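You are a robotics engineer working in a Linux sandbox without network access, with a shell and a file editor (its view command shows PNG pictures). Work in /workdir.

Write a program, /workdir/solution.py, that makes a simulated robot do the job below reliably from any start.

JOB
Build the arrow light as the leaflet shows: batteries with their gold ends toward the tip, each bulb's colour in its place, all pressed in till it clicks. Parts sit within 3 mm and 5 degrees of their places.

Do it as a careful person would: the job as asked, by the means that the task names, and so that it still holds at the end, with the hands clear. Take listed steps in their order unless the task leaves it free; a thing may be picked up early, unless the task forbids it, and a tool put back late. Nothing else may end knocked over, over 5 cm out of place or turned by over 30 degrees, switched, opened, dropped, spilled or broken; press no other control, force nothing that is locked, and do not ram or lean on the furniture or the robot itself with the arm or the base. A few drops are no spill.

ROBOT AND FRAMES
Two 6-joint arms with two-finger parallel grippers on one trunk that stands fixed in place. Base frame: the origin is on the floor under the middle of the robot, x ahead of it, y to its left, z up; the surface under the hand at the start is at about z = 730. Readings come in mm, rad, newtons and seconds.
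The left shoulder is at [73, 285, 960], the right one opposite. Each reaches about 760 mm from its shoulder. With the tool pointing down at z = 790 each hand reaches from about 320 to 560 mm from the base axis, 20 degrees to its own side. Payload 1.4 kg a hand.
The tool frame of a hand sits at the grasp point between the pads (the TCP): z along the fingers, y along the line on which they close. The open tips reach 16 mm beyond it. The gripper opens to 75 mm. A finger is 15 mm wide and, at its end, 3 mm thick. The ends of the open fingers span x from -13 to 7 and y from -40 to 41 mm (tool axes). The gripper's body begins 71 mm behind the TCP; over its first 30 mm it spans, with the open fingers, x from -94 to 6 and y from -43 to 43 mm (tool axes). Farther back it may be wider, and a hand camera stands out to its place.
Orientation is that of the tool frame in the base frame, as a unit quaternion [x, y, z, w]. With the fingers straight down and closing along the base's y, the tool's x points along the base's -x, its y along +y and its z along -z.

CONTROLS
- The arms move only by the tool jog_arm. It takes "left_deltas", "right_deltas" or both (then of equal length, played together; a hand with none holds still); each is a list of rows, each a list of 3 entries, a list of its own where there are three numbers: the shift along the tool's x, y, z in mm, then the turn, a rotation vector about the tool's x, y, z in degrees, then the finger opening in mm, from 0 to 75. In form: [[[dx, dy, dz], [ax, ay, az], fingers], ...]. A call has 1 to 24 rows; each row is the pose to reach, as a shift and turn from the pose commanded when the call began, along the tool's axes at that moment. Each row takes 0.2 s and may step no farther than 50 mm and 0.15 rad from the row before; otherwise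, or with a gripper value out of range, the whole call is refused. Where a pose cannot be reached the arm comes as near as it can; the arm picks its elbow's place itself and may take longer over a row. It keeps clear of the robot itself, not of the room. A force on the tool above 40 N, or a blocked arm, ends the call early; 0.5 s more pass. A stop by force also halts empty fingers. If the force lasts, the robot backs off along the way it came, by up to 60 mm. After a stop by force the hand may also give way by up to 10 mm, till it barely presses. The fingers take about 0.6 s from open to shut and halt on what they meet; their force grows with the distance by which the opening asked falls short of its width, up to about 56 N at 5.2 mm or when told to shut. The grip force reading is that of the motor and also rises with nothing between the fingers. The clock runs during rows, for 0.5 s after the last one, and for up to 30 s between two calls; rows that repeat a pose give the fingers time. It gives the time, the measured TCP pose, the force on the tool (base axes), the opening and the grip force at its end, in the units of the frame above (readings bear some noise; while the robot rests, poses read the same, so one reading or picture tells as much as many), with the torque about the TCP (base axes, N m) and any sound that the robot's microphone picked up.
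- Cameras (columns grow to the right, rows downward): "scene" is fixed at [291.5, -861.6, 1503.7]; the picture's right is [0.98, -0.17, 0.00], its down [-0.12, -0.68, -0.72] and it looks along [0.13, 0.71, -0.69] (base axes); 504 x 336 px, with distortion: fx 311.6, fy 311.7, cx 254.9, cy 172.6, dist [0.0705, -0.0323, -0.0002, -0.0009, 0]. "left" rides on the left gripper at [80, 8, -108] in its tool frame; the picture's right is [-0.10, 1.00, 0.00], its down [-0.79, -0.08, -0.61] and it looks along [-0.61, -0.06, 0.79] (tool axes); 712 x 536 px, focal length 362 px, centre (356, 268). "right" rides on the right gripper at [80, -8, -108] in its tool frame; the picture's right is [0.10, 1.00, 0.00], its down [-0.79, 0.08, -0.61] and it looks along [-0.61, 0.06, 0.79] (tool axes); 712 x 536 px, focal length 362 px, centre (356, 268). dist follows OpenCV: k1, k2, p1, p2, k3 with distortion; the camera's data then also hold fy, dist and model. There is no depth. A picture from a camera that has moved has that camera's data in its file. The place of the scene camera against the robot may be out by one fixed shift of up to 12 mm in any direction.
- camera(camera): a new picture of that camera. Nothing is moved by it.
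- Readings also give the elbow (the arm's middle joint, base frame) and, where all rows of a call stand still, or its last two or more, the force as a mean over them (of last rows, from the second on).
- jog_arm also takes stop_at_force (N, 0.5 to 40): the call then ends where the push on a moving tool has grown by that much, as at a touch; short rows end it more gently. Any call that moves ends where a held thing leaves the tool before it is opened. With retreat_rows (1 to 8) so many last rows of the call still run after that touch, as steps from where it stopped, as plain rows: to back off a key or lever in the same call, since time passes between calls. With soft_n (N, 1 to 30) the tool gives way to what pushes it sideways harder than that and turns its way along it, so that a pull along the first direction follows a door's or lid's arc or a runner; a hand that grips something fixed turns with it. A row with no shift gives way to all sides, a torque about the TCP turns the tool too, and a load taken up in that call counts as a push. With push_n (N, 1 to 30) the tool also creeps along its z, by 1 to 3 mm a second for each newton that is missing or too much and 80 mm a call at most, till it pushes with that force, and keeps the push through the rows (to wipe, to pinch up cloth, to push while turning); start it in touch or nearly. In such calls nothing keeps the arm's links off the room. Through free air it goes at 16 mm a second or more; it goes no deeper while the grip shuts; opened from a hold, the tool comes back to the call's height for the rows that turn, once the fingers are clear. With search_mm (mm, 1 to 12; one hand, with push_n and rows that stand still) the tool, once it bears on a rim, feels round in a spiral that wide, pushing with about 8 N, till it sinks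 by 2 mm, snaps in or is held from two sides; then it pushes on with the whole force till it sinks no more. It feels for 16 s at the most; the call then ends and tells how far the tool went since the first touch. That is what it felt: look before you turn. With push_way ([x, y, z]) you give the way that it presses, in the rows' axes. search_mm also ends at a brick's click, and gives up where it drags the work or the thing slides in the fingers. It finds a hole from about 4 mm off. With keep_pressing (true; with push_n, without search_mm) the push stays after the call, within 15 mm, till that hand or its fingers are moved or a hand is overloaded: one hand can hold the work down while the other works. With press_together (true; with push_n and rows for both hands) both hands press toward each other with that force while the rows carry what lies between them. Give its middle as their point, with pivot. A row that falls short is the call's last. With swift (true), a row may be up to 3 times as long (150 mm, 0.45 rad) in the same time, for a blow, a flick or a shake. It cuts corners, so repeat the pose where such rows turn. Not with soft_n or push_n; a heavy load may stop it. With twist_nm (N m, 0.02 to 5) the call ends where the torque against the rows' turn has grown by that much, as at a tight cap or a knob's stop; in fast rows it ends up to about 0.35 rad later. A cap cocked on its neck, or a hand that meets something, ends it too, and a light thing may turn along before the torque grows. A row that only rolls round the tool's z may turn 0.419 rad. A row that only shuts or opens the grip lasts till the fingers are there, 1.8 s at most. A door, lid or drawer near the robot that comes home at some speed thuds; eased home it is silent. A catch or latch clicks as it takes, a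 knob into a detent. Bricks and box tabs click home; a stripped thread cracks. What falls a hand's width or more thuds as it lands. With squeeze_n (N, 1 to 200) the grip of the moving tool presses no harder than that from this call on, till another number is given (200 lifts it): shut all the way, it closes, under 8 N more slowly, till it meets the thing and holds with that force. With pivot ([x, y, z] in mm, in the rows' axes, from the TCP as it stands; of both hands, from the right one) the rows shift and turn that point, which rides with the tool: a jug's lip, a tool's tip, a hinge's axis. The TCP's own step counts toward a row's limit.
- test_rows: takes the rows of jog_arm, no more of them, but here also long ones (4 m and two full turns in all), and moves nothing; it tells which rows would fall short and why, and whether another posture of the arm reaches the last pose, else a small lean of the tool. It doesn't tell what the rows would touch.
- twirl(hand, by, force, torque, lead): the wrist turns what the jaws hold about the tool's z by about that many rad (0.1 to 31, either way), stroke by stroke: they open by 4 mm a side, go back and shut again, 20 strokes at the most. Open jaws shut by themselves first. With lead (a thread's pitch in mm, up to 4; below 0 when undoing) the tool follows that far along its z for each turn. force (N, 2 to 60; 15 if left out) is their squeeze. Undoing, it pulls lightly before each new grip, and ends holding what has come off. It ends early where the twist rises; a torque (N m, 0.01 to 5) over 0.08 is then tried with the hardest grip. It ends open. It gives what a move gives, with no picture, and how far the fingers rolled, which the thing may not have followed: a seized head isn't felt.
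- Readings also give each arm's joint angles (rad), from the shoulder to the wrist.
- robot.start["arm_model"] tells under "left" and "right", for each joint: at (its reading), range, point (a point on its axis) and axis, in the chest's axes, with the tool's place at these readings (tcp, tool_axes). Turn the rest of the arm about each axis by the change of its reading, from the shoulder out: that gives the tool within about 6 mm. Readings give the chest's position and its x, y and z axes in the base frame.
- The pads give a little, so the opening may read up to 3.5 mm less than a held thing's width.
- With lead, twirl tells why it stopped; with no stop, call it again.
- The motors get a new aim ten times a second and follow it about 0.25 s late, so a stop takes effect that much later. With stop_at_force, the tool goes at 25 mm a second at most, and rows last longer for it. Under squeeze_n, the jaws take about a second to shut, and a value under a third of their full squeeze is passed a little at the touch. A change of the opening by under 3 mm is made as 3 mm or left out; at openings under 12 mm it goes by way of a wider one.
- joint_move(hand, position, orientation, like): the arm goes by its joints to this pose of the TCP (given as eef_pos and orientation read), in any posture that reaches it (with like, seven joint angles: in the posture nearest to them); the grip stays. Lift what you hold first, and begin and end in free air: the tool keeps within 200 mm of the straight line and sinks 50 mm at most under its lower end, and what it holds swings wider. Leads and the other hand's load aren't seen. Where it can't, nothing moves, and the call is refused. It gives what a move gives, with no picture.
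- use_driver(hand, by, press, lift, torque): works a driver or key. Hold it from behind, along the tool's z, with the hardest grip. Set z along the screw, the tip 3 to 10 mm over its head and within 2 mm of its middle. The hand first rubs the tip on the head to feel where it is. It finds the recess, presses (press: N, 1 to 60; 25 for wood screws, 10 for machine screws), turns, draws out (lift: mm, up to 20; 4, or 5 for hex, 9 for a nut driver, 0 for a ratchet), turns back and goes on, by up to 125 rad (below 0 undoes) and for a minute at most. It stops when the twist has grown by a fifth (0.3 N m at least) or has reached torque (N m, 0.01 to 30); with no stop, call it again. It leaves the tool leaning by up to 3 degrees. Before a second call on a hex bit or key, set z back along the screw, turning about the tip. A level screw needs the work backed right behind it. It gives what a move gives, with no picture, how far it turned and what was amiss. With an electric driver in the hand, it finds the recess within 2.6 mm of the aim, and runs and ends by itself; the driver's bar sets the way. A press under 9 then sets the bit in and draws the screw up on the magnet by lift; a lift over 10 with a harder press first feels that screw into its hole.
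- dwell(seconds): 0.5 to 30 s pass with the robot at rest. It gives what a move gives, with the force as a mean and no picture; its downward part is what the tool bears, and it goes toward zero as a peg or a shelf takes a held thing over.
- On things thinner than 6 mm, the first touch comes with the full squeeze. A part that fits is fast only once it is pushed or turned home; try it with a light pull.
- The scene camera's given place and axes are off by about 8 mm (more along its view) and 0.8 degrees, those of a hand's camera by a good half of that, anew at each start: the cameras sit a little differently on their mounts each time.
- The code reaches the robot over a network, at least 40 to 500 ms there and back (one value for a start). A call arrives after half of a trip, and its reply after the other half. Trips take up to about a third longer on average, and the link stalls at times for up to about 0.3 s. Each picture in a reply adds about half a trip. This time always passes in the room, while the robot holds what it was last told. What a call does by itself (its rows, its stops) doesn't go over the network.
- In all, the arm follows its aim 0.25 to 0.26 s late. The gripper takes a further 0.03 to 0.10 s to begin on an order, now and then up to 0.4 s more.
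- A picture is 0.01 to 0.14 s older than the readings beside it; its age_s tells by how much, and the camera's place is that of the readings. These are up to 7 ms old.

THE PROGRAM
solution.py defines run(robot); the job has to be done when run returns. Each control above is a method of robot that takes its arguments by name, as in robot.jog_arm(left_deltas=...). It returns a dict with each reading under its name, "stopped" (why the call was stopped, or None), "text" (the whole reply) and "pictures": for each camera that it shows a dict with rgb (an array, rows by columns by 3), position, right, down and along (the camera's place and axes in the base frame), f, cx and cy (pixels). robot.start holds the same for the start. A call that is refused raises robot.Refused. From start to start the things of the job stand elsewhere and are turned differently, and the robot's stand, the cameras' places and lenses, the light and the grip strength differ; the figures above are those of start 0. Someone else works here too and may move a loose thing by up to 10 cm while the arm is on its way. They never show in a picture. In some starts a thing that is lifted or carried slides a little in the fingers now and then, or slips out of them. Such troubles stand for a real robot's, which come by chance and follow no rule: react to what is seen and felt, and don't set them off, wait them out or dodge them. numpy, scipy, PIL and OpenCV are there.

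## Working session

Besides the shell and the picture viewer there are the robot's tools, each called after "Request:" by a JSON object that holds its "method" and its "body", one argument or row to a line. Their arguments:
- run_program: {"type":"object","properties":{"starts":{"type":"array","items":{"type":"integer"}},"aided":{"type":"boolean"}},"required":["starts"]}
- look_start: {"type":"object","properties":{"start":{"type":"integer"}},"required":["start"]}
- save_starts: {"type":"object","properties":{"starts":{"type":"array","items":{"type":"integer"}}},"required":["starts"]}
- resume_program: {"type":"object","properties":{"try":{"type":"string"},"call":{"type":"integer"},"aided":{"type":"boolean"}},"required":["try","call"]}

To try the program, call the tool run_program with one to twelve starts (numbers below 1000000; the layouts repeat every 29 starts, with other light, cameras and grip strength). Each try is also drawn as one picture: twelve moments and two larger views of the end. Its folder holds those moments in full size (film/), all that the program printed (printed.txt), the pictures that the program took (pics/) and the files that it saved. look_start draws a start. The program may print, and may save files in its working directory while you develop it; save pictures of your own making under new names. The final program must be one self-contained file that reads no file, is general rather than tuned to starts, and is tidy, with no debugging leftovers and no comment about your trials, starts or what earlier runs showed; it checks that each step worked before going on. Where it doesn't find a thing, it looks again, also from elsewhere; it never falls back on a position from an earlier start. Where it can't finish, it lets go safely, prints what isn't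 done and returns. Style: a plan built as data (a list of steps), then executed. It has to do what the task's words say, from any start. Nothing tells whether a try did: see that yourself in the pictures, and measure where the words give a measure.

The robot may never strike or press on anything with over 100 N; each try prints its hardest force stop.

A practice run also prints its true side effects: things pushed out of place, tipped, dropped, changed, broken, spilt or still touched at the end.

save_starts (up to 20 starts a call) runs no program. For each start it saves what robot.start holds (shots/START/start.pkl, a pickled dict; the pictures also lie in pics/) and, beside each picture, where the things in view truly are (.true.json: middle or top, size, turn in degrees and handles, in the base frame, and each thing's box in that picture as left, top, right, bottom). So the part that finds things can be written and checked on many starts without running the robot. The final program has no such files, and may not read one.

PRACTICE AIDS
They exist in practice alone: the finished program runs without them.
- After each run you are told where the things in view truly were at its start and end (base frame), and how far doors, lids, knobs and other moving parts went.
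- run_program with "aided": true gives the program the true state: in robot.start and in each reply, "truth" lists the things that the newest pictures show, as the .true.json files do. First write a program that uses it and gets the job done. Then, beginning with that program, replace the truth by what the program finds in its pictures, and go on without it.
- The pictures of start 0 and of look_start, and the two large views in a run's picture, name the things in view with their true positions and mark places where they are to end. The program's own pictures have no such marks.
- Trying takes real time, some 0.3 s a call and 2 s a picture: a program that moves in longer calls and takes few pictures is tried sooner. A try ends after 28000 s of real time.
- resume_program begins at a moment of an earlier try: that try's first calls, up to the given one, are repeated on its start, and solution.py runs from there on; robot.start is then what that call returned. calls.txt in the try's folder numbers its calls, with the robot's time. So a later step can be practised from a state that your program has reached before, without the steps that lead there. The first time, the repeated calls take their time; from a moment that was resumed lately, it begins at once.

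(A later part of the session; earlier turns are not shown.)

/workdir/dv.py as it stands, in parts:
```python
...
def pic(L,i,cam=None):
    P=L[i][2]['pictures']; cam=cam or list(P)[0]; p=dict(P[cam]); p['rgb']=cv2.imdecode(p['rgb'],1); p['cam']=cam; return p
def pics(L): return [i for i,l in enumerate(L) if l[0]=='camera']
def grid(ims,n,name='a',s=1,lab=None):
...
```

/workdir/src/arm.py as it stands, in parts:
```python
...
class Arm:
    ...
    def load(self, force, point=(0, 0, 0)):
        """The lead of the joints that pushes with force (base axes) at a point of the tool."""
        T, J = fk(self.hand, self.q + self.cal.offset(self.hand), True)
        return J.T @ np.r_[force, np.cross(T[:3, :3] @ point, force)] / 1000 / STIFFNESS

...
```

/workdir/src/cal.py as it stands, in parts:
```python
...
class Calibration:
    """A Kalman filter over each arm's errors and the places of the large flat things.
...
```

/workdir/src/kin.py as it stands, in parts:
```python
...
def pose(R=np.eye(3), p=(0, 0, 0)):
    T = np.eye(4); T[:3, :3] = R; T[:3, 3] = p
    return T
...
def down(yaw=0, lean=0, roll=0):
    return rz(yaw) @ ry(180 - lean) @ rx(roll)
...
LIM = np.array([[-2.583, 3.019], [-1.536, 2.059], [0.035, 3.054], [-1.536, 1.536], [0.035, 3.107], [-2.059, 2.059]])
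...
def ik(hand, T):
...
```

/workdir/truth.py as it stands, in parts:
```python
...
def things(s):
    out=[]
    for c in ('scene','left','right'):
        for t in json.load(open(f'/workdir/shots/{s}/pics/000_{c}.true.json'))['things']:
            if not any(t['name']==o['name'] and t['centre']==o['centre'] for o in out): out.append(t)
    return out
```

```bash
cd /workdir; cat src/arm.py src/dev.py exp5.py
```

```text
# ---------------------------------------------------------------- moving an arm

STIFFNESS = np.array([80., 80, 80, 10, 10, 10])
LAG = np.array([8., 20, 15, 22, 17, 14]) / 1000
HAND = np.array([(x, s * y, z) for s in (-1, 1) for x, y, z in
                 [(0, 40, 16), (-96, 50, -68), (10, 66, -66), (-96, 60, -190), (78, 32, -80), (114, 32, -108), (100, 32, -140)]])
CLEAR = TABLE + 85
REST = {'left': pose(down(40), [230, 470, 960]), 'right': pose(down(-40), [230, -470, 960])}


class Failed(Exception):
    """A move or a step did not work out."""


def camera_pose(picture):
    axes = np.array([picture['right'], picture['down'], picture['along']]).T
    return pose(Rot.from_matrix(axes).as_matrix(), picture['position'])


def raised(T, height):
    return pose(T[:3, :3], T[:3, 3] + [0, 0, height])


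class Arm:
    """Drives one soft arm by joint angles, leading each joint by the lag that friction causes."""

    def __init__(self, robot, hand, calibration):
        self.robot, self.hand, self.cal = robot, hand, calibration
        self.opening, self.aim, self.sure, self.clicks = 75., None, False, 0
        self.take(robot.start)
        self.bracket = inv(fk(hand, self.q)) @ camera_pose(robot.start['pictures'][hand])

    def take(self, reply):
        self.reply = reply
        read = pose(Rot.from_quat(reply[self.hand + '_orientation']).as_matrix(), reply[self.hand + '_eef_pos'])
        self.q = ik(self.hand, read)
        self.width, self.force = reply[self.hand + '_gripper_width'], np.array(reply[self.hand + '_ft_force'])

    def picture(self):
        """Takes a picture; its camera's place is also the freshest reading of the joints."""
        picture = self.robot.camera(camera=self.hand)['pictures'][self.hand]
        self.q = ik(self.hand, camera_pose(picture) @ inv(self.bracket))
        return picture, self.q, self.width

    def at(self, q):
        return self.cal.tool(self.hand, q)

    @property
    def pose(self):
        return self.at(self.q)

    def joints(self, T, margin=.1):
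        """The joint readings that put the tool at T, or None out of reach."""
        q = ik(self.hand, inv(self.cal.shift(self.hand)) @ T) - self.cal.offset(self.hand)
        return q if (q > LIM[:, 0] + margin).all() and (q < LIM[:, 1] - margin).all() and q[2] > .45 + margin else None

    def sync(self, q=None):
        """Tells the arm an absolute aim, from which later rows count."""
        q = np.clip(self.q if q is None else q, LIM[:, 0] + .06, LIM[:, 1] - .06)
        T = fk(self.hand, q)
        try:
            self.take(self.robot.joint_move(hand=self.hand, position=T[:3, 3].tolist(), like=np.insert(q, 2, 0).tolist(),
                                            orientation=Rot.from_matrix(T[:3, :3]).as_quat().tolist()))
        except self.robot.Refused:
            self.aim = self.q if self.aim is None else self.aim
            return False
        self.aim, self.sure = q, True
        return True

    def play(self, aims, **options):
        """Sends the joint aims as rows; gives why the arm did not get to their end, or None."""
        path, last = [], self.aim
        for q in aims:
            q = np.clip(q, LIM[:, 0] + .055, LIM[:, 1] - .055)
            step = gap(fk(self.hand, last), fk(self.hand, q))
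            n = int(max(np.linalg.norm(step[:3]) / .135, np.linalg.norm(step[3:]) / 44)) + 1
            path += [last + (q - last) * (i + 1) / n for i in range(n)]
            last = q
        while path:
            origin = fk(self.hand, self.aim)
            steps = [gap(origin, fk(self.hand, q)) for q in path[:24]]
            part, path = path[:len(steps)], path[len(steps):]
            rows = [[s[3:].tolist(), np.degrees(s[:3]).tolist(), float(self.opening)] for s in steps]
            self.take(self.robot.jog_arm(**{self.hand + '_deltas': rows}, **options))
            self.aim = part[-1]
            trouble = self.reply['stopped'] or ('out of reach' if 'out of reach' in self.reply['text'] else None)
            if trouble:
                self.aim, self.sure = self.q, False
                return trouble
        return None

    def follow(self, path, hold=1, **options):
        """Follows joint angles, each joint led in the way that it moves."""
        aims, last, way = [], self.q, np.zeros(6)
        for q in path:
            way = np.where(np.abs(q - last) > 4e-4, np.sign(q - last), way)
            aims.append(q + LAG * way)
            last = q
        return self.play(aims + aims[-1:] * hold, **options)

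    def line(self, T, step=25., start=None):
        """Joint angles along the straight way to T."""
        start = self.pose if start is None else start
        d = gap(start, T)
        n = int(max(np.linalg.norm(d[3:]), np.linalg.norm(d[:3]) * 220) / step) + 1
        path = [self.joints(nudge(start, d * (i + 1) / n), .02) for i in range(n)]
        if any(q is None for q in path):
            raise Failed('out of reach')
        return path

    def move(self, T, step=25., hold=1, **options):
        trouble = self.follow(self.line(T, step), hold, **options)
        if trouble:
            raise Failed(trouble)

    def above(self, q, floor):
        """q, or the joint angles nearby at which the whole hand is higher than floor."""
        T = self.at(q)
        lack = floor - apply(T, HAND)[:, 2].min()
        if lack <= 0:
            return q
        inward = unit([60 - T[0, 3], 300 * SIDE[self.hand] - T[1, 3], 0])
        for back in (0, 10, 20, 40, 60):
            higher = self.joints(pose(T[:3, :3], T[:3, 3] + [0, 0, lack] + back * inward), .03)
            if higher is not None:
                return higher
        raise Failed('out of reach')

    def travel(self, T, floor=CLEAR):
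        """Goes up, across and down to T."""
        goal = self.joints(T, .04)
        if goal is None:
            raise Failed('out of reach')
        if not self.sure:
            if self.aim is not None:
                self.play([self.above(self.q, floor)])
            self.sync()
        a, b = self.above(self.q, floor), self.above(goal, floor)
        n = int(max(np.abs(b - a) / [.085, .1, .1, .12, .12, .12])) + 1
        across = [self.above(a + (b - a) * i / n, floor) for i in range(n + 1)]
        trouble = self.follow(across + ([] if b is goal else self.line(T, 20, self.at(b))))
        if trouble and not (self.sync(b) and not self.follow(self.line(T, 20))):
            raise Failed(trouble)

    def grip(self, opening, squeeze=None, rows=3):
        self.opening = opening
        self.play([self.aim] * rows, **({'squeeze_n': squeeze} if squeeze else {}))

    def load(self, force, point=(0, 0, 0)):
        """The lead of the joints that pushes with force (base axes) at a point of the tool."""
        T, J = fk(self.hand, self.q + self.cal.offset(self.hand), True)
        return J.T @ np.r_[force, np.cross(T[:3, :3] @ point, force)] / 1000 / STIFFNESS

    def viewpoint(self, target, distance, spin=None, unlike=None):
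        """A tool pose from which the camera sees target ahead of the fingers.

        spin is the wanted turn of the hand, unlike a direction of view from which to keep away."""
        target, best = np.asarray(target, float), (np.inf, None)
        az = np.degrees(np.arctan2(target[1] - 300 * SIDE[self.hand], target[0] - 60))
        sight, eye = ry(-19)[:, 2], self.cal.mount(self.hand)[:3, 3]
        for lean, roll, turn in itertools.product((-10, 0, 10, 20, 30, 40), (-15, 0, 15), range(-90, 91, 30)):
            R = rz(az) @ ry(-lean) @ rx(roll) @ down(turn)
            T = pose(R, target - R @ (sight * distance + eye))
            cost = 3 * np.arccos(-(R @ sight)[2]) ** 2
            cost += 0 if spin is None else abs(turn - spin) / 30
            cost += 0 if unlike is None else 8 * max(0, .5 - np.arccos(min(1, R @ sight @ unlike)))
            if cost < best[0] and in_room(T, CLEAR - 10):
                q = self.joints(T, .16)
                if q is not None:
                    best = min(best, (cost + .25 * np.abs(q - self.q).max(), T), key=lambda b: b[0])
        if best[1] is None:
            raise Failed('no place to look from')
        return best[1]


def in_room(T, floor):
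    """Whether the hand is above floor, off the robot's stand and short of the leaflet."""
    x, y, z = apply(T, HAND).T
    return z.min() > floor and x.min() > 150 and x.max() < 680
import pickle
class Log:
    """Development wrapper that records every call."""
    def __init__(s, robot):
        s.r = robot; s.start = robot.start; s.Refused = robot.Refused; s.log = [('start', {}, s.strip(robot.start))]; s.notes = []
    def strip(s, r):
        r = dict(r); r['pictures'] = {c: dict(p, rgb=cv2.imencode('.png', np.ascontiguousarray(p['rgb']))[1]) for c, p in r.get('pictures', {}).items()}
        return r
    def __getattr__(s, n):
        def f(**k):
            r = getattr(s.r, n)(**k); s.log.append((n, k, s.strip(r))); return r
        return f
    def note(s, **k):
        s.log.append(('note', k, {}))
    def save(s):
        pickle.dump(s.log, open('log.pkl', 'wb'))
SURVEY = {'left': [(400, 430, 400, -30), (520, 330, 330, 60), (560, 120, 400, -60), (450, 0, 380, 0), (430, 200, 400, -90)],
          'right': [(380, -480, 400, 30), (580, -480, 400, -30), (500, -300, 330, 90), (640, -250, 400, 0), (480, -280, 330, -90), (540, -60, 400, 60), (380, -100, 400, 0)]}
def run(robot):
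    np.set_printoptions(precision=1,suppress=True,linewidth=160)
    robot=Log(robot); cal=Calibration(); arms={h:Arm(robot,h,cal) for h in SIDE}
    arms['right'].travel(REST['right'])
    for h in ('left','right'):
        a=arms[h]
        for x,y,d,spin in SURVEY[h]:
            try: a.travel(a.viewpoint([x,y,TABLE],d,spin))
            except Failed as e: print(h,x,y,e); continue
            robot.camera(camera=h)
        if h=='left': a.travel(REST[h])
    robot.note(stage='close')
    parts=[t for t in robot.start['truth'] if 'bulb' in t['name'] and 'board' not in t['name'] or 'batt' in t['name'] or 'plaq' in t['name']]
    for t in parts[::2]:
        un=None
        for k in range(2):
            try:
                T=a.viewpoint(t['centre'],200,None,un); a.travel(T); un=T[:3,:3]@ry(-19)[:,2]; robot.camera(camera=h)
            except Failed as e: print(t['centre'],e)
    robot.save()
```

```bash
cd /workdir; cat src/see.py src/parts.py
```

```text
# ---------------------------------------------------------------- finding the large things

LARGE = {  # shape, height of its underside, outline, height and colours of that outline
    'case': (case_shape(), TABLE, ARROW, CASE_RIM, ('dim', 'dark')),
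    'face': (face_shape(), TABLE + 21, ARROW, FACE_RIM, ('teal',)),
    'board': (board_shape(), TABLE, oblong((0, 0), 145, 110), BOARD_TOP, ('wood',))}
CLOSED = closed_shape()
GRID = np.stack(np.meshgrid(np.arange(110, 860, 5.), np.arange(-860, 860, 5.), indexing='ij'), -1)


def table_colour(pictures):
    """The commonest plain, light colour in the upper part of the pictures."""
    px = np.vstack([p['rgb'][:300:6, ::6].reshape(-1, 3) for p in pictures]).astype(float) + 1
    px = px[(px[:, 2] > .97 * px[:, 0]) & (px[:, 2] < 1.35 * px[:, 0]) & (px[:, 2] < 1.3 * px[:, 1])]
    return np.median(px[px[:, 1] > .6 * np.percentile(px[:, 1], 80)], axis=0)


def from_above(view, image, z):
    """The image laid on the level z over GRID; zero where it shows nothing."""
    X = apply(inv(view.camera), np.dstack([GRID, np.full(GRID.shape[:2], z)]))
    px = np.where((X[..., 2:] > 60) & (X[..., 2:] < 750), view.pixels(X), -9).astype(np.float32)
    return cv2.remap((image * view.mask).astype(np.float32), px[..., 0], px[..., 1], cv2.INTER_LINEAR)


def outline_matches(view, outline, z, colour):
    """The turns and places at which the outline best covers that colour."""
    same, other = from_above(view, view.colour(colour), z), from_above(view, ~view.colour(colour), z)
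    if same.sum() < 300:
        return []
    i, j = np.nonzero(cv2.blur(same, (15, 15)) > min(.3, cv2.blur(same, (15, 15)).max() / 2))
    crop = np.s_[max(i.min() - 20, 0):i.max() + 20, max(j.min() - 20, 0):j.max() + 20]
    found = []
    for yaw in range(0, 360, 6):
        inside = np.zeros((81, 81), np.float32)
        corners = outline @ rz(yaw)[:2, :2].T / 5 + 40
        cv2.fillPoly(inside, [np.round(corners[:, ::-1] * 16).astype(np.int32)], 1, shift=4)
        around = cv2.dilate(inside, np.ones((9, 9), np.uint8)) - inside
        score = sum(cv2.filter2D(image[crop], -1, kernel / inside.sum(), borderType=cv2.BORDER_CONSTANT)
                    for image, kernel in ((same, inside - 1.5 * around), (other, -.4 * inside)))
        found.append((score.max(), yaw, GRID[crop][np.unravel_index(score.argmax(), score.shape)]))
    best = []
    for score, yaw, at in sorted(found, key=lambda f: -f[0]):
        if score > .2 and all(abs((yaw - b[0] + 180) % 360 - 180) > 25 for b in best):
            best.append((yaw, at))
    return best[:3]


def coarse(view, colour):
    """The view with nothing but that colour's patches, their holes filled."""
    patches = cv2.morphologyEx(view.colour(colour).astype(np.uint8), cv2.MORPH_CLOSE, np.ones((5, 5), np.uint8))
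    cv2.drawContours(patches, cv2.findContours(patches, cv2.RETR_EXTERNAL, cv2.CHAIN_APPROX_SIMPLE)[0], -1, 1, -1)
    plain = copy.copy(view)
    plain.im = cv2.GaussianBlur(np.dstack([patches * np.float32(170)] * 3), (0, 0), 1.5)
    plain.mask = cv2.erode(view.mask.astype(np.uint8), np.ones((13, 13), np.uint8)) > 0
    return plain


def settle(view, shape, T, doubt, enough=.85):
    """Fits a large thing near T, also from shifted guesses if it does not fit well at once."""
    best = fit([(view, view.camera)], shape, T, doubt, (8, 6, 5, 4, 3, 3, 2, 2))
    for shift in 3.5 * np.vstack([np.eye(3), -np.eye(3)]):
        if best[1] > enough or best[1] < .25:
            break
        again = fit([(view, view.camera)], shape, nudge(best[0], np.r_[0, 0, 0, shift]), doubt, (5, 5, 4, 3, 3, 2, 2))
        best = max(best, again, key=lambda f: f[1])
    return best


class Sight:
    """Keeps the calibration and the places of the large things up to date from the hands' pictures."""

    def __init__(self):
        self.cal, self.white, self.large = Calibration(), {}, dict(LARGE)

    def learn_fingers(self, hand, shots):
        """Finds the camera's place on the hand from where it sees the fingertips."""
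        pictures = [shot[0] for shot in shots]
        self.white[hand] = table_colour(pictures)
        view = View(dict(pictures[0], rgb=np.percentile([p['rgb'] for p in pictures], 80, axis=0)), self.white[hand])
        fingers = finger_shape(np.median([shot[2] for shot in shots]))
        fits = [fit([(view, np.eye(4))], fingers, inv(nudge(MOUNT[hand], np.r_[0, 0, 0, x, y, 0])), spread(.2, 6),
                    (10, 10, 7, 5, 3, 3, 2, 2)) for x, y in itertools.product((-5, 0, 5), repeat=2)]
        T, share, _, told = max(fits, key=lambda f: f[2])
        if share > .7:
            self.cal.learn(lambda x: inv(self.cal.mount(hand, x)), hand, None, T, told)
        return share > .7

    def view(self, hand, shot):
        picture, q, width = shot
        self.cal.travel(hand, q)
        view = View(picture, self.white[hand])
        view.hand, view.q, view.found = hand, q, set()
        view.mask = finger_mask(view, self.cal.mount(hand), width, 4)
        self.aim(view)
        return view

    def aim(self, view):
        view.camera = self.cal.camera(view.hand, view.q)
        view.tool = view.camera @ inv(self.cal.mount(view.hand))

    def accept(self, view, name, found):
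        T, share, hits, told = found
        if share < .68 or hits < 70:
            return False
        model, seen = self.cal.sighting(view.hand, view.q, name), inv(view.camera) @ T
        if name not in self.cal.height or not self.cal.learn(model, view.hand, name, seen, told, 30):
            if hits < 130:
                return False
            before = copy.deepcopy(self.cal.__dict__)
            self.cal.place(name, pose(T[:3, :3], [*T[:2, 3], self.large[name][1]]))
            if not self.cal.learn(model, view.hand, name, seen, told, 30):
                self.cal.__dict__ = before
                return False
        view.found.add(name)
        self.aim(view)
        return True

    def track(self, view, name):
        """Follows a large thing from where it was; where it is not, searches the view for it."""
        shape, z, outline, height, colours = self.large[name]
        if name in self.cal.height:
            T = self.cal.thing(name)
            if len(shape.samples(view, inv(view.camera) @ T)[0]) < 90:
                return False
            if self.accept(view, name, settle(view, shape, T, self.cal.doubt(view.hand, view.q, T, 2, 4))):
                return True
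        for colour in colours:
            for yaw, at in outline_matches(view, outline, z + .7 * height, colour):
                T = pose(rz(yaw), [*at, z])
                doubt = self.cal.doubt(view.hand, view.q, T, 10, 30)
                for seen, model, reaches in ((coarse(view, colour), Slab(outline, height), (30, 30, 20, 20, 12, 8, 5, 5)),
                                             (view, shape, (14, 14, 10, 10))):
                    guess = fit([(seen, view.camera)], model, T, doubt, reaches)[0]
                    if self.accept(view, name, settle(view, shape, guess, doubt)):
                        return True
        return False

    def survey(self, hand, shots, names):
        """Learns from a round of pictures; gives them as views."""
        self.learn_fingers(hand, shots)
        views = [self.view(hand, shot) for shot in shots]
        for _ in range(2):
            for view in views:
                self.cal.travel(hand, view.q)
                self.aim(view)
                for name in names:
                    self.track(view, name)
        return views
# ---------------------------------------------------------------- finding the small parts

class Part:
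    """A loose part. Bulbs, batteries and the knob have z along their axis, toward the globe's top,
    the gold end and the lid; a bulb's origin is the middle of its globe."""

    def __init__(self, kind, T, score=0.):
        self.kind, self.T, self.score = kind, T, score

    @property
    def place(self):
        return self.T[:3, 3]


def filled(mask, size):
    mask = cv2.morphologyEx(mask.astype(np.uint8), cv2.MORPH_CLOSE, cv2.getStructuringElement(cv2.MORPH_ELLIPSE, (size, size)))
    return cv2.drawContours(mask, cv2.findContours(mask, cv2.RETR_EXTERNAL, cv2.CHAIN_APPROX_SIMPLE)[0], -1, 1, -1)


def on_table(X):
    return 150 < X[0] < 830 and abs(X[1]) < 760 and TABLE - 6 < X[2] < TABLE + 90


def spots(view, mask, radius, level):
    """The middles, at that level, of the patches that are about twice radius thick."""
    depth, found = cv2.distanceTransform(np.pad(mask, 1), cv2.DIST_L2, 5)[1:-1, 1:-1], []
    rows, cols = np.nonzero((depth >= cv2.dilate(depth, np.ones((7, 7), np.uint8))) & (depth > 2.5))
    for i in np.argsort(-depth[rows, cols])[:150]:
        X = view.on_level([cols[i], rows[i]], level)
        away = apply(inv(view.camera), X)[2]
        size = depth[rows[i], cols[i]] * away / view.f / radius
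        if on_table(X) and away < 560 and .55 < size < 1.7 and all(np.linalg.norm(X - Y) > 1.4 * radius for Y in found):
            found.append(X)
    return found


def share_of(view, mask, where):
    where = where & view.mask
    return mask[where].mean() if where.any() else 0.


def judge(view, kind, T):
    """How much speaks for that part at T, and the share of its edges that the picture shows."""
    shape = SHAPES[kind]
    seen = evidence([(view, view.camera)], shape, T)[0]
    if len(seen) < 14:
        return -99., 0.
    score, share = (seen - .4).sum(), seen.mean()
    if kind != 'plaque':
        patch = shape.patch(view, inv(view.camera) @ T)
        if kind == 'battery':
            wanted = [(patch == 1, view.colour('gold') | view.colour('yellow'), .15), (patch == 2, view.colour('navy'), .4)]
        else:
            wanted = [(patch == 1, view.colour('dim' if kind == 'knob' else kind), .35)]
        for where, mask, least in wanted:
            if (where & view.mask).sum() > 25 and share_of(view, mask, where) < least:
                return -99., 0.
        if kind in COLOUR_CHANNEL:
            stem = (patch == 2) & view.mask
            score -= .25 * np.sqrt(stem.sum()) * share_of(view, view.colour('wood') | view.colour(kind), stem)
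    return score, share


def best_guess(view, kind, guesses, doubt, keep=4):
    """The best of the guessed poses after fitting, as a Part, or None."""
    sights, shape = [(view, view.camera)], SHAPES[kind]
    if len(guesses) > keep:
        guesses = sorted(guesses, key=lambda T: -(evidence(sights, shape, T, 4)[0] - .4).sum())[:keep]
    best = None
    for T in guesses:
        T = fit(sights, shape, T, doubt(T), (7, 5, 4, 3, 2, 2))[0]
        score, share = judge(view, kind, T)
        if share > .45 and on_table(T[:3, 3]) and (best is None or score > best.score):
            best = Part(kind, T, score)
    return best


def lying_doubt(turn, tilt, shift, rise):
    """The doubt about a pose, given about and along the base's axes."""
    def doubt(T):
        R = np.kron(np.eye(2), T[:3, :3])
        return R.T @ spread([tilt, tilt, turn], [shift, shift, rise]) @ R
    return doubt


def find_bulbs(view, kind, wanted):
    ball = Body([(lathe([(13.3 * np.sin(a), 13.3 * np.cos(a)) for a in np.linspace(.1, 3.04, 12)], 24), COLOUR_CHANNEL[kind], 1)])
    for X in filter(wanted, spots(view, filled(view.colour(kind), 5), 13, TABLE + 22)):
        X = fit([(view, view.camera)], ball, pose(p=X), spread(.1, [12, 12, 9]), (12, 12, 8, 6, 4, 4))[0][:3, 3]
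        doubt, best = lying_doubt(15, 6, 6, 4), []
        for level, turns in ((np.clip(X[2], TABLE + 13, TABLE + 50), [ry(0)]),
                             (np.clip(X[2], TABLE + 13, TABLE + 50), [rz(a) @ ry(t) for a in range(0, 360, 12) for t in (75, 94)])):
            at = view.on_level(view.sees(X), level)
            best.append(best_guess(view, kind, [pose(R, at) for R in turns], doubt, 6))
        yield max(filter(None, best), key=lambda p: p.score, default=None)


def find_batteries(view, wanted):
    count, labels = cv2.connectedComponents(filled(view.colour('navy'), 3))
    done = set()
    for X in filter(wanted, spots(view, filled(view.colour('navy'), 3), 7, TABLE + 13)):
        rows, cols = np.nonzero(labels == labels[tuple(np.round(view.sees(X)).astype(int)[::-1])])
        near = view.on_level(np.c_[cols, rows], TABLE + 13)
        near = near[np.linalg.norm(near - X, axis=1) < 40]
        if tuple(near.mean(0).round()) not in done:
            done.add(tuple(near.mean(0).round()))
            anchors = [view.on_level(view.sees(near.mean(0)), TABLE + z) for z in (8, 17)] + [X]
            guesses = [nudge(pose(rz(a) @ ry(t), at), [0, 0, 0, 0, 0, 7.5]) for at in anchors for a in range(0, 360, 12) for t in (75, 90, 105)]
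            yield best_guess(view, 'battery', guesses, lying_doubt(12, 6, 8, 4), 8)


def find_plaque(view, wanted, others):
    text = view.colour('pink')
    for part in others:
        if part.kind == 'red':
            text = text & (cv2.dilate(SHAPES['red'].patch(view, inv(view.camera) @ part.T), np.ones((7, 7), np.uint8)) == 0)
    rows, cols = np.nonzero(text & (cv2.blur(view.colour('white') * np.float32(1), (15, 15)) > .08))
    points = view.on_level(np.c_[cols, rows], TABLE + 20)[:, :2]
    points = points[(points[:, 0] > 150) & (points[:, 0] < 830) & (np.abs(points[:, 1]) < 760)]
    cells = np.zeros((180, 400), np.uint8)
    index = tuple(((points - [130, -800]) // 4).astype(int).T)
    cells[index] = 1
    count, labels = cv2.connectedComponents(cv2.dilate(cells, np.ones((3, 3), np.uint8)))
    for k in range(1, count):
        letters = points[labels[index] == k]
        if len(letters) < 40 or not wanted([*letters.mean(0), TABLE]):
            continue
        way = np.linalg.eigh(np.cov(letters.T))[1][:, 1]
        along = (letters - letters.mean(0)) @ way
        length = np.ptp(along)
        if 28 < length < 95:
            middle = view.sees([*(letters.mean(0) + way * (along.max() + along.min()) / 2), TABLE + 20])
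            yaw = np.degrees(np.arctan2(way[1], way[0]))
            slides = [0] if length > 62 else np.arange(-1, 1.01, .25) * (72 - length) / 2
            guesses = [nudge(pose(rz(yaw + a) @ rx(t), view.on_level(middle, TABLE + z)), [0, 0, 0, s, 0, -7])
                       for a in (0, 180) for t in (-18, 0, 18) for z in (14, 19, 24) for s in slides]
            yield best_guess(view, 'plaque', guesses, lying_doubt(5, 8, 6, 4), 8)


def find_knob(view, wanted):
    for X in filter(wanted, spots(view, filled(view.colour('dark'), 3), 11.5, TABLE + 17)):
        turns = [ry(0), ry(180)] + [rz(a) @ ry(90) for a in range(0, 360, 20)]
        levels = [view.on_level(view.sees(X), TABLE + z) for z in (10, 19)]
        best = [best_guess(view, 'knob', [pose(R, at) for R in group for at in levels], lying_doubt(15, 2, 6, 2))
                for group in (turns[:1], turns[2:])]
        yield max(filter(None, best), key=lambda p: p.score, default=None)


def find_parts(view, kinds, wanted=lambda X: True):
    """The parts of these kinds that the view shows at the wanted places, the plainest first."""
    parts = [part for kind in COLOUR_CHANNEL if kind in kinds for part in find_bulbs(view, kind, wanted) if part]
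    parts += find_batteries(view, wanted) if 'battery' in kinds else []
    parts += find_plaque(view, wanted, list(filter(None, parts))) if 'plaque' in kinds else []
    parts += find_knob(view, wanted) if 'knob' in kinds else []
    return distinct(filter(None, parts))


def distinct(parts):
    kept = []
    for part in sorted(parts, key=lambda p: -p.score):
        if all(np.linalg.norm(part.place - other.place) > (11 if part.kind == 'battery' else 19) for other in kept):
            kept.append(part)
    return kept
```

```bash
cd /workdir; cat dv.py mk.py truth.py t5.py t6.py t2.py; ls runs shots | head -80; ls v | tail -30
```

```text
import sys; sys.path.insert(0,'/workdir/src')
import pickle,cv2,numpy as np,glob
np.set_printoptions(precision=2,suppress=True,linewidth=180)
def load(run,st='*'):
    return pickle.load(open(glob.glob(f'/workdir/runs/{run:03d}_start{st}/log.pkl')[0],'rb'))
def pic(L,i,cam=None):
    P=L[i][2]['pictures']; cam=cam or list(P)[0]; p=dict(P[cam]); p['rgb']=cv2.imdecode(p['rgb'],1); p['cam']=cam; return p
def pics(L): return [i for i,l in enumerate(L) if l[0]=='camera']
def grid(ims,n,name='a',s=1,lab=None):
    ims=[cv2.resize(np.ascontiguousarray(i[...,::-1]),None,fx=s,fy=s,interpolation=cv2.INTER_CUBIC if s>=1 else cv2.INTER_AREA) for i in ims]
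    H=max(i.shape[0] for i in ims);W=max(i.shape[1] for i in ims)
    ims=[np.pad(i,((0,H-i.shape[0]),(0,W-i.shape[1]),(0,0))) for i in ims]
    if lab:
        for i,l in zip(ims,lab): cv2.putText(i,str(l),(4,16),0,.55,(255,0,255),2)
    while len(ims)%n: ims.append(ims[0]*0)
    cv2.imwrite(f'/workdir/v/{name}.png',np.vstack([np.hstack(ims[i:i+n]) for i in range(0,len(ims),n)]))
import sys,os
exec(''.join(open(f'/workdir/src/{n}.py').read()+'\n' for n in ('kin','vis','shapes','cal','arm','see','parts','plan','job') if os.path.exists(f'/workdir/src/{n}.py')))
from dv import *
def draw(v,shape,T,im=None,s=2,col=(255,0,0)):
    if im is None: im=cv2.resize(np.clip(v.im,0,255).astype(np.uint8),None,fx=s,fy=s,interpolation=cv2.INTER_CUBIC)
    P=shape.samples(v,T)[0]
    for p in v.pixels(apply(T,P)): cv2.circle(im,tuple(np.round((p+.5)*s-.5).astype(int).tolist()),1,col,-1)
    return im
def rough_mask(v):
    m=np.ones(v.mask.shape,np.uint8)
    cv2.fillPoly(m,[np.array([[250,215],[275,240],[280,400],[445,400],[430,200],[470,200],[680,400],[712,536],[0,536],[60,400]])],0); v.mask=m>0
def shapefit(make,g,views,Ts,rounds=(5,4,3,2,2,2),fix=()):
    # joint fit of shape parameters and poses; make(g) must keep the number of rows
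    names=[k for k in g if k not in fix]
    for reach in rounds:
        S=make(g); D=[]
        for k in names:
            h=dict(g);h[k]+=.01;D.append((make(h).rows[:,:3]-S.rows[:,:3])/.01)
        D=np.array(D);n=len(names);N=n+6*len(views);H=np.eye(N)*1e-2;b=np.zeros(N);rs=[]
        for i,(v,T) in enumerate(zip(views,Ts)):
            P,normal,signed,ch=S.samples(v,T);idx=[np.argmin(np.abs(S.rows[:,:3]-p).sum(1)) for p in P]
            X=apply(T,P);off,st=v.edges(v.pixels(X),normal,signed,ch,reach)
            grad=np.c_[normal,-(normal*X[:,:2]).sum(1)/X[:,2]]*(v.f/X[:,2:])@T[:3,:3]
            J=np.zeros((len(P),N));J[:,:n]=np.einsum('knj,nj->nk',D[:,idx],grad);J[:,n+6*i:n+6*i+6]=np.c_[np.cross(P,grad),grad]
            w=np.minimum(st/12,1)/(1+(off/(.3*reach))**2)**2
            H+=(J.T*w)@J;b+=(J.T*w)@off;rs.append(off[st>0])
        x=np.linalg.solve(H,b)*1.2
        for k,d in zip(names,x): g[k]+=d
        Ts=[nudge(T,x[n+6*i:n+6*i+6]) for i,T in enumerate(Ts)]
    print('mad',[round(float(np.median(np.abs(r))),2) for r in rs]);print({k:round(float(x),2) for k,x in g.items()})
    return g,Ts

def tool_of(r,h): return pose(Rot.from_quat(r[h+'_orientation']).as_matrix(),r[h+'_eef_pos'])
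def cam_of(p): return pose(Rot.from_matrix(np.array([p['right'],p['down'],p['along']]).T).as_matrix(),p['position'])
def qpic(L,i):
    h=L[i][1]['camera'];G=inv(tool_of(L[0][2],h))@cam_of(L[0][2]['pictures'][h]);return ik(h,cam_of(L[i][2]['pictures'][h])@inv(G))
TN={'case':'arrow light case','face':'teal arrow face','board':'bulb board'}
def shot(L,i):
    h=L[i][1]['camera'];j=max(k for k in range(i) if h+'_gripper_width' in L[k][2]);return pic(L,i),qpic(L,i),L[j][2][h+'_gripper_width']
PAL={'red':(255,0,0),'yellow':(255,255,0),'blue':(0,160,255),'navy':(0,0,200),'gold':(255,128,0),'teal':(0,200,160),'wood':(160,130,90),'dark':(0,0,0),'white':(255,255,255)}
def classmap(v):
    o=np.full(v.im.shape,110,np.uint8)
    for c in PAL: o[v.colour(c)]=PAL[c]
    return o
def u8(v): return np.clip(v.im,0,255).astype(np.uint8)
import json,glob
def things(s):
    out=[]
    for c in ('scene','left','right'):
        for t in json.load(open(f'/workdir/shots/{s}/pics/000_{c}.true.json'))['things']:
            if not any(t['name']==o['name'] and t['centre']==o['centre'] for o in out): out.append(t)
    return out
exec(open('mk.py').read())
C=pickle.load(open('cal9.pkl','rb'))
def views(st):
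    L=load(9,st);S=Sight();S.cal.__dict__=C[st][0];S.white=C[st][1];V=[]
    for i,h,q,cam,tool in C[st][2]:
        v=View(pic(L,i),S.white[h]);v.hand=h;v.q=q;v.camera=cam;v.tool=tool;v.mask=finger_mask(v,S.cal.mount(h),75,4);V.append(v)
    tr=[]
    for l in L:
        for t in l[2].get('truth',[]):
            if not any(t['name']==o['name'] and np.linalg.norm(np.subtract(t['centre'],o['centre']))<6 for o in tr): tr.append(t)
    return S,V,tr
def crop(v,X,half=28,size=300,shape=None,T=None):
    c=v.sees(X);s=size/2/(half*v.f/apply(inv(v.camera),X)[2]);M=np.array([[s,0,size/2-s*c[0]],[0,s,size/2-s*c[1]]])
    im=cv2.warpAffine(u8(v),M,(size,size),flags=cv2.INTER_CUBIC)
    if shape is not None:
        for p in v.sees(apply(T,shape.samples(v,inv(v.camera)@T)[0])): cv2.circle(im,tuple(np.round(M@[*p,1]).astype(int).tolist()),1,(0,255,0),-1)
    return im
exec(open('t5.py').read())
import time
from multiprocessing import Pool
def kind(t):
    n=t['name'];return n.split()[0] if 'push-in' in n else 'battery' if 'batt' in n else 'plaque' if 'plaq' in n else 'knob' if 'knob' in n else None
def centre(p): return apply(p.T,[0,0,-9]) if p.kind in COLOUR_CHANNEL else p.place
def job(st):
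    S,V,tr=views(st);tr=[t for t in tr if kind(t)];R=[];bad=[];t0=time.time()
    for k,v in enumerate(V):
        P=find_parts(v,SHAPES if v.hand=='right' else ('knob',));used=set()
        for p in P:
            c=[t for t in tr if kind(t)==p.kind];t=min(c,key=lambda t:np.linalg.norm(centre(p)-t['centre']));e=centre(p)-t['centre'];used.add(id(t));d=np.linalg.norm(v.camera[:3,3]-p.place)
            wrong=np.linalg.norm(e)>20;off=np.linalg.norm(e[:2])>7 or (p.kind in('battery','plaque') and abs((np.degrees(np.arctan2(*p.T[1::-1,2 if p.kind=='battery' else 0]))-t['yaw']+180)%360-180)>8)
            R.append((p.kind,'false' if wrong else 'off' if off else 'ok',d,p.score,*e))
            if wrong or off and d<300: bad.append((crop(v,p.place,45,240,SHAPES[p.kind],p.T),f'{st}.{k} {p.kind[:3]} {p.score:.0f} {"F" if wrong else np.linalg.norm(e).round()}'))
        for t in tr:
            X=np.array(t['centre']);d=np.linalg.norm(v.camera[:3,3]-X)
            if id(t) not in used and (kind(t)=='knob')==(v.hand=='left') and d<450 and v.free(v.sees(ring(24,X[2],8,X[:2]))).all() and apply(inv(v.camera),X)[2]>50:
                R.append((kind(t),'miss',d,0,0,0,0));bad.append((crop(v,X,45,240),f'{st}.{k} {kind(t)[:3]} miss {d:.0f}'))
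    return R,bad,time.time()-t0
cv2.setNumThreads(1);O=Pool(2).map(job,(0,2,7,10,12,17,23,26),1);R=sum((o[0] for o in O),[]);bad=sum((o[1] for o in O),[]);print([round(o[2]) for o in O],len(bad))
for k in SHAPES:
    r=[x for x in R if x[0]==k];print(k,{s:sum(x[1]==s for x in r) for s in ('ok','off','false','miss')},'close err',np.std([x[4:] for x in r if x[1]=='ok' and x[2]<260] or [[0,0,0]],0),np.mean([x[4:] for x in r if x[1]=='ok' and x[2]<260] or [[0,0,0]],0),np.percentile([x[3] for x in r if x[1]=='ok'],[2,10,50]))
pickle.dump(bad,open('bad.pkl','wb'));bad=bad[::max(1,len(bad)//48)][:48];grid([b[0] for b in bad],8,'a',1,[b[1] for b in bad])
exec(open('mk.py').read())
from multiprocessing import Pool
def job(st):
    L=load(9,st);I=pics(L);S=Sight();tr={t['name']:t for l in L for t in l[2].get('truth',[])[::-1]};V=[]
    for h,names in (('left',('face','case')),('right',('board','case'))):
        V+=S.survey(h,[shot(L,i) for i in I[:12] if L[i][1]['camera']==h],names)
    for i in I[12:]:
        v=S.view('right',shot(L,i));[S.track(v,n) for n in ('board','case')];V.append(v)
    print(st,[(n[0],np.round(S.cal.thing(n)[:2,3]-tr[TN[n]]['centre'][:2]).tolist()) for n in TN],np.degrees(S.cal.x[21:27]).round(1),S.cal.x[18:21].round(1),S.cal.x[39:42].round(1))
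    return st,(S.cal.__dict__,S.white,[(i,v.hand,v.q,v.camera,v.tool) for i,v in zip(I,V)])
cv2.setNumThreads(1)
pickle.dump(dict(Pool(2).map(job,(0,2,7,10,12,17,23,26),1)),open('cal9.pkl','wb'))
runs:
003_start13
004_start28
005_start28
006_start16
007_start1
007_start15
007_start5
008_start1
009_start0
009_start10
009_start12
009_start17
009_start2
009_start23
009_start26
009_start7

shots:
0
1
10
11
12
13
14
15
16
17
18
19
2
20
21
22
23
24
25
26
27
28
3
4
5
6
7
8
9
a.png
b.png
c.png
m0.png
m1.png
m2.png
```

View /workdir/start0/pics/000_scene.png

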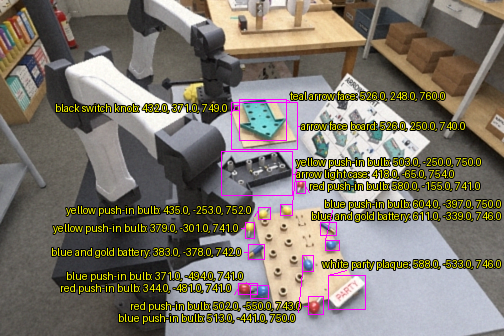

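```bash
cd /workdir; cat > t0.py <<'E'
exec(open('mk.py').read())
L=load(9,0);I=pics(L)
grid([pic(L,i)['rgb'] for i in (I[1],I[3],I[7],I[8])],2,'a',1)
print([ (t['name'],t['centre'],t.get('yaw'),t.get('tilt'),t['size']) for t in L[0][2]['truth']]); print(L[0][2]['truth'][0])
E
python3 t0.py; cat runs/009_start0/calls.txt | head -20
```

```text
[('arrow light case', [418.0, -65.0, 754.0], -168.0, 0, [285.0, 200.0, 48.0]), ('teal arrow face', [526.0, 248.0, 760.0], -87.0, 0, [285.0, 200.0, 18.0]), ('white party plaque', [588.0, -533.0, 746.0], 26.0, 0, [104.0, 28.0, 14.0]), ('black switch knob', [432.0, 371.0, 749.0], -87.0, 0, [22.0, 22.0, 20.0]), ('blue and gold battery', [611.0, -339.0, 746.0], -54.0, 0, [50.0, 14.0, 14.0]), ('blue and gold battery', [383.0, -378.0, 742.0], -156.0, 15, [50.0, 14.0, 14.0]), ('red push-in bulb', [502.0, -550.0, 743.0], -61.0, 95, [26.0, 26.0, 47.0]), ('yellow push-in bulb', [435.0, -253.0, 752.0], -40.0, 90, [26.0, 26.0, 47.0]), ('blue push-in bulb', [371.0, -494.0, 741.0], 141.0, 75, [26.0, 26.0, 47.0]), ('red push-in bulb', [344.0, -481.0, 741.0], 77.0, 75, [26.0, 26.0, 47.0]), ('yellow push-in bulb', [379.0, -301.0, 741.0], -150.0, 75, [26.0, 26.0, 47.0]), ('blue push-in bulb', [604.0, -397.0, 750.0], -24.0, 75, [26.0, 26.0, 47.0]), ('red push-in bulb', [580.0, -155.0, 741.0], 61.0, 74, [26.0, 26.0, 47.0]), ('yellow push-in bulb', [503.0, -250.0, 750.0], 63.0, 75, [26.0, 26.0, 47.0]), ('blue push-in bulb', [513.0, -441.0, 750.0], 43.0, 75, [26.0, 26.0, 47.0]), ('arrow face board', [526.0, 250.0, 740.0], -87.0, 0, [300.0, 220.0, 21.0])]
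{'name': 'arrow light case', 'centre': [418.0, -65.0, 754.0], 'size': [285.0, 200.0, 48.0], 'yaw': -168.0, 'tilt': 0, 'foot_top_z': [730.0, 778.0]}
1 1.1 s joint_move
2 4.0 s jog_arm
3 5.3 s joint_move
4 8.9 s jog_arm
5 9.4 s camera
6 14.3 s jog_arm
7 14.8 s camera
8 21.2 s jog_arm
9 23.2 s jog_arm
10 23.7 s camera
11 26.9 s jog_arm
12 27.4 s camera
13 31.4 s jog_arm
14 32.0 s camera
15 38.1 s jog_arm
16 41.5 s jog_arm
17 44.5 s jog_arm
18 45.0 s camera
19 49.3 s jog_arm
20 49.8 s camera
```

View /workdir/v/a.png

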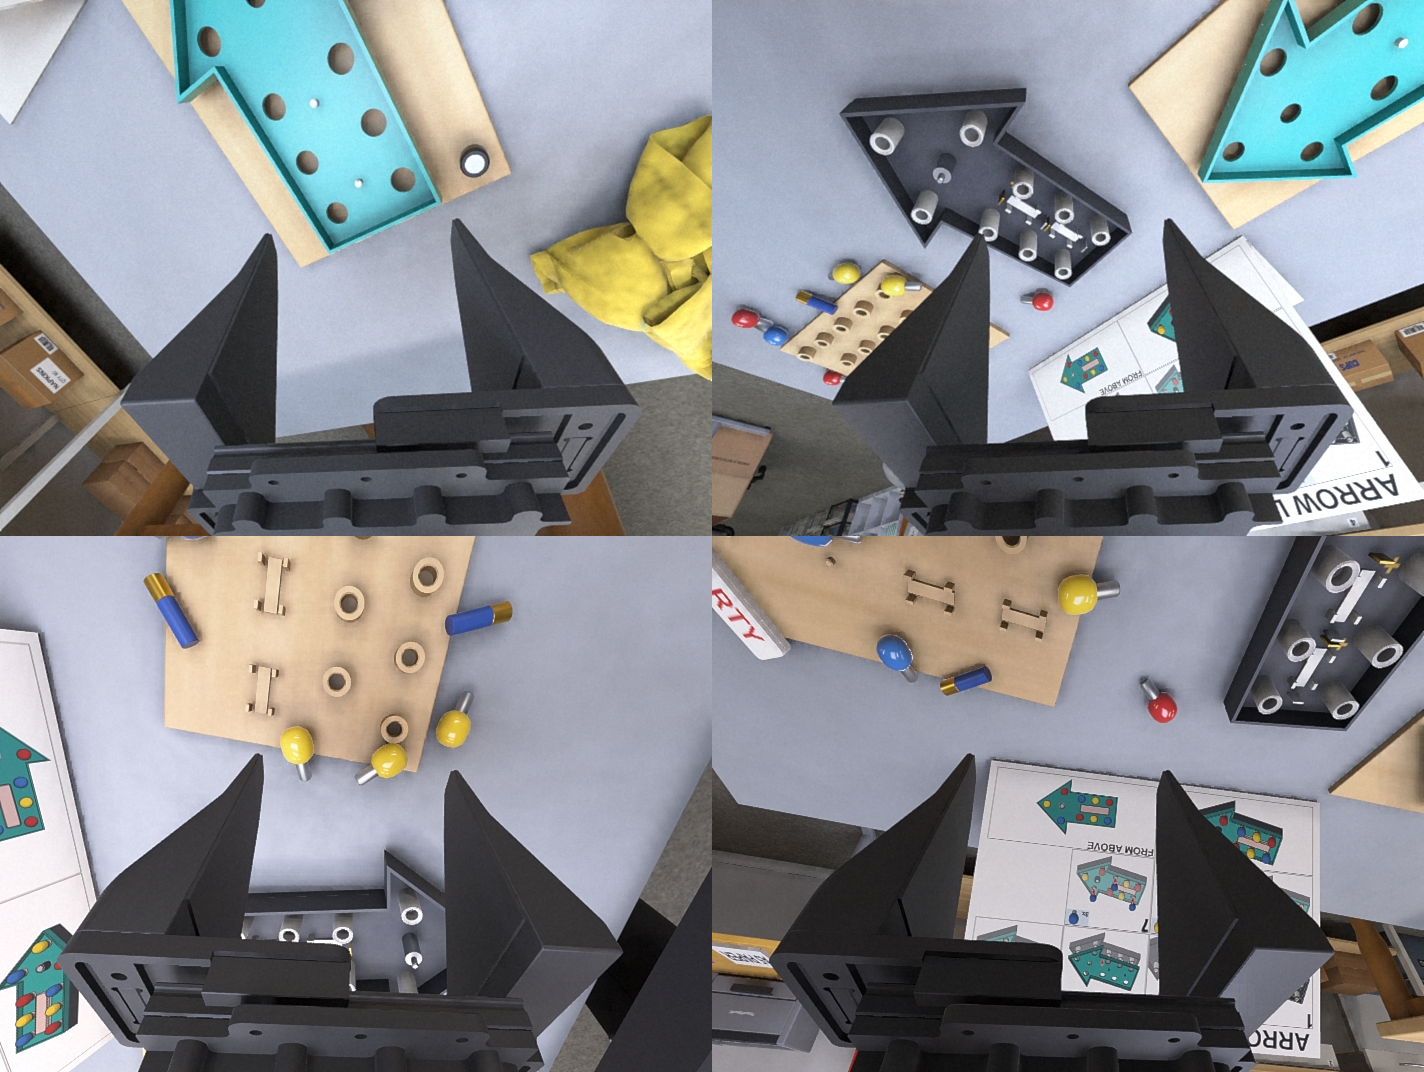

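```bash
cd /workdir; cat > t0.py <<'E'
exec(open('mk.py').read())
from truth import things
R=[]
for s in range(29):
    th=things(s);n=0
    for t in th:
        nm=t['name']
        if 'push-in' in nm or 'batt' in nm or 'plaq' in nm or 'knob' in nm:
            n+=1
            c=np.array(t['centre']);d=np.hypot(c[0]-60,c[1]+300);dl=np.hypot(c[0]-60,c[1]-300);az=np.degrees(np.arctan2(c[1]+300,c[0]-60))
            if 'knob' in nm: d=dl
            R.append((round(d),round(dl),s,nm.split()[-1],c.tolist(),round((t['yaw']-az+180)%360-180),t['tilt']))
    if n!=13: print('start',s,n)
R.sort(reverse=True)
for r in R[:40]: print(r)
print(np.percentile([r[0] for r in R],[0,5,25,50,75,90,95]))
print([r for r in R if r[3]=='knob'][:4])
E
python3 t0.py
```

```text
start 13 12
start 19 12
start 27 12
(684, 992, 21, 'bulb', [732.0, -430.0, 741.0], -128, 74)
(669, 998, 6, 'bulb', [710.0, -457.0, 741.0], 86, 74)
(667, 840, 14, 'bulb', [722.0, -217.0, 743.0], 167, 91)
(643, 915, 14, 'bulb', [701.0, -353.0, 741.0], -19, 75)
(642, 970, 20, 'bulb', [686.0, -441.0, 741.0], 161, 74)
(642, 718, 7, 'battery', [665.0, -86.0, 737.0], 24, 133)
(638, 914, 13, 'bulb', [695.0, -357.0, 741.0], -159, 75)
(636, 1048, 10, 'bulb', [633.0, -577.0, 741.0], -36, 75)
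(623, 948, 24, 'battery', [670.0, -426.0, 737.0], 61, 128)
(618, 959, 11, 'battery', [660.0, -448.0, 746.0], -8, 0)
(615, 730, 21, 'bulb', [651.0, -129.0, 743.0], 180, 90)
(614, 939, 3, 'bulb', [662.0, -420.0, 750.0], -70, 70)
(613, 988, 10, 'bulb', [639.0, -501.0, 750.0], -91, 75)
(612, 1032, 24, 'bulb', [606.0, -576.0, 741.0], 32, 75)
(612, 666, 23, 'bulb', [622.0, -58.0, 741.0], -2, 74)
(609, 752, 3, 'bulb', [653.0, -163.0, 750.0], -178, 75)
(605, 899, 3, 'plaque', [661.0, -368.0, 746.0], -173, 0)
(603, 583, 7, 'battery', [571.0, 20.0, 737.0], 145, 68)
(602, 950, 14, 'bulb', [643.0, -450.0, 743.0], -16, 97)
(601, 797, 5, 'bulb', [657.0, -228.0, 741.0], 13, 75)
(601, 704, 2, 'bulb', [631.0, -112.0, 741.0], -91, 74)
(600, 913, 10, 'plaque', [652.0, -395.0, 746.0], -100, 0)
(599, 913, 25, 'bulb', [651.0, -396.0, 741.0], -28, 75)
(597, 832, 8, 'bulb', [657.0, -280.0, 741.0], -9, 75)
(593, 831, 28, 'bulb', [653.0, -282.0, 741.0], 2, 75)
(590, 805, 10, 'bulb', [648.0, -250.0, 750.0], -15, 75)
(589, 901, 21, 'battery', [642.0, -388.0, 746.0], 106, 0)
(589, 733, 11, 'bulb', [632.0, -159.0, 741.0], -23, 75)
(588, 916, 1, 'bulb', [637.0, -412.0, 741.0], -38, 75)
(587, 837, 21, 'bulb', [647.0, -296.0, 750.0], -14, 75)
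(586, 955, 1, 'bulb', [620.0, -474.0, 750.0], -60, 75)
(586, 924, 4, 'battery', [633.0, -425.0, 737.0], -86, 0)
(585, 1014, 25, 'bulb', [578.0, -572.0, 752.0], 172, 96)
(585, 970, 11, 'plaque', [610.0, -499.0, 743.0], -157, 22)
(584, 877, 11, 'bulb', [641.0, -357.0, 750.0], -104, 75)
(583, 779, 2, 'bulb', [638.0, -222.0, 744.0], -68, 66)
(582, 922, 22, 'bulb', [628.0, -426.0, 743.0], 120, 97)
(582, 888, 18, 'bulb', [637.0, -375.0, 741.0], -106, 75)
(582, 856, 14, 'plaque', [641.0, -329.0, 746.0], -179, 0)
(580, 886, 9, 'bulb', [635.0, -374.0, 741.0], -52, 75)
[256.   320.65 398.25 477.5  541.75 582.   601.35]
[(478, 478, 10, 'knob', [523.0, 419.0, 740.0], 31, 0), (458, 458, 7, 'knob', [393.0, 614.0, 749.0], -156, 0), (450, 450, 14, 'knob', [472.0, 480.0, 749.0], -152, 0), (444, 444, 3, 'knob', [462.0, 489.0, 749.0], -158, 0)]
```

```bash
cd /workdir; cat > t0.py <<'E'
exec(open('mk.py').read())
cal=Calibration()
def ok(T,m=.08):
    q=ik('right',T);return (q>LIM[:,0]+m).all() and (q<LIM[:,1]-m).all() and q[2]>.45+m
for spin in (0,30,60,90,-30,-60,-90):
  for roll in ((0,) if spin==0 else (0,15*np.sign(spin),-15*np.sign(spin))):
    out=[]
    for lean in (-40,-20,0,20,30,40,50,55):
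        rs=[r for r in range(150,760,5) if ok(pose(down(spin,lean,roll),[60+r,-300,745]))]
        out.append(f'{lean}:{rs[0]}-{rs[-1]}' if rs else f'{lean}:-')
    print(spin,roll,' '.join(out))
print(down(0,30))
L=load(9,0)
print(L[2][2]['text'])
E
python3 t0.py
```

```text
0 0 -40:150-295 -20:150-400 0:150-485 20:165-570 30:210-610 40:250-650 50:280-685 55:300-700
30 0 -40:150-315 -20:150-415 0:150-490 20:160-565 30:195-600 40:225-635 50:250-665 55:260-675
30 15 -40:150-345 -20:150-440 0:150-515 20:185-590 30:225-625 40:260-660 50:285-690 55:305-700
30 -15 -40:150-285 -20:150-380 0:150-460 20:150-525 30:150-560 40:150-595 50:150-625 55:150-640
60 0 -40:150-385 -20:150-455 0:150-505 20:150-550 30:150-565 40:150-585 50:150-600 55:160-610
60 15 -40:150-450 -20:150-505 0:150-555 20:200-600 30:220-620 40:230-640 50:235-660 55:235-665
60 -15 -40:150-320 -20:150-395 0:150-450 20:150-490 30:150-505 40:150-520 50:160-525 55:200-530
90 0 -40:150-490 -20:150-515 0:150-525 20:150-525 30:150-520 40:225-515 50:360-500 55:450-495
90 15 -40:150-560 -20:150-580 0:180-590 20:185-590 30:170-590 40:180-585 50:240-580 55:270-575
90 -15 -40:150-410 -20:150-450 0:150-460 20:150-460 30:150-450 40:365-430 50:- 55:-
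-30 0 -40:150-315 -20:150-415 0:150-490 20:160-565 30:195-600 40:225-635 50:250-665 55:260-675
-30 -15 -40:150-345 -20:150-440 0:150-515 20:185-590 30:225-625 40:260-660 50:285-690 55:305-700
-30 15 -40:150-285 -20:150-380 0:150-460 20:150-525 30:150-560 40:150-595 50:150-625 55:150-640
-60 0 -40:150-385 -20:150-455 0:150-505 20:150-550 30:150-565 40:150-585 50:150-600 55:160-610
-60 -15 -40:150-450 -20:150-505 0:150-555 20:200-600 30:220-620 40:230-640 50:235-660 55:235-665
-60 15 -40:150-320 -20:150-395 0:150-450 20:150-490 30:150-505 40:150-520 50:160-525 55:200-530
-90 0 -40:150-490 -20:150-515 0:150-525 20:150-525 30:150-520 40:225-515 50:360-500 55:450-495
-90 -15 -40:150-560 -20:150-580 0:180-590 20:185-590 30:170-590 40:180-585 50:240-580 55:270-575
-90 15 -40:150-410 -20:150-450 0:150-460 20:150-460 30:150-450 40:365-430 50:- 55:-
[[-0.87  0.    0.5 ]
 [ 0.    1.    0.  ]
 [-0.5   0.   -0.87]]
clock: 4.0
left_eef_pos: [275.3, 1.7, 952.8]
left_orientation: [0.008, 1.0, -0.004, 0.012]
left_ft_force: [-0.2, -0.1, 0.5]
left_wrist_torque: [-0.04, 0.01, 0.01]
left_gripper_width: 75.1
left_grip_force: 0.0
left_joint angles: [0.862, 0.466, 0.0, 1.353, 1.302, 1.585, 0.846]
left_elbow: [149.9, 195.2, 1196.1]
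right_eef_pos: [230.0, -469.7, 960.5]
right_orientation: [0.341, 0.94, 0.003, -0.002]
right_ft_force: [0.5, -2.3, 0.6]
right_wrist_torque: [-0.01, 0.07, 0.02]
right_gripper_width: 75.1
right_grip_force: 0.0
right_joint angles: [-0.773, 0.054, 0.0, 1.848, 1.244, 1.567, -0.079]
right_elbow: [84.8, -323.8, 1223.9]
right joints allow a turn about the tool's z of: [2.269, -2.094]
chest position: [0.1, -0.1, 960.0]
chest axes: [[1.0, 0.0, 0.0], [0.0, 1.0, 0.0], [0.0, 0.0, 1.0]]
```

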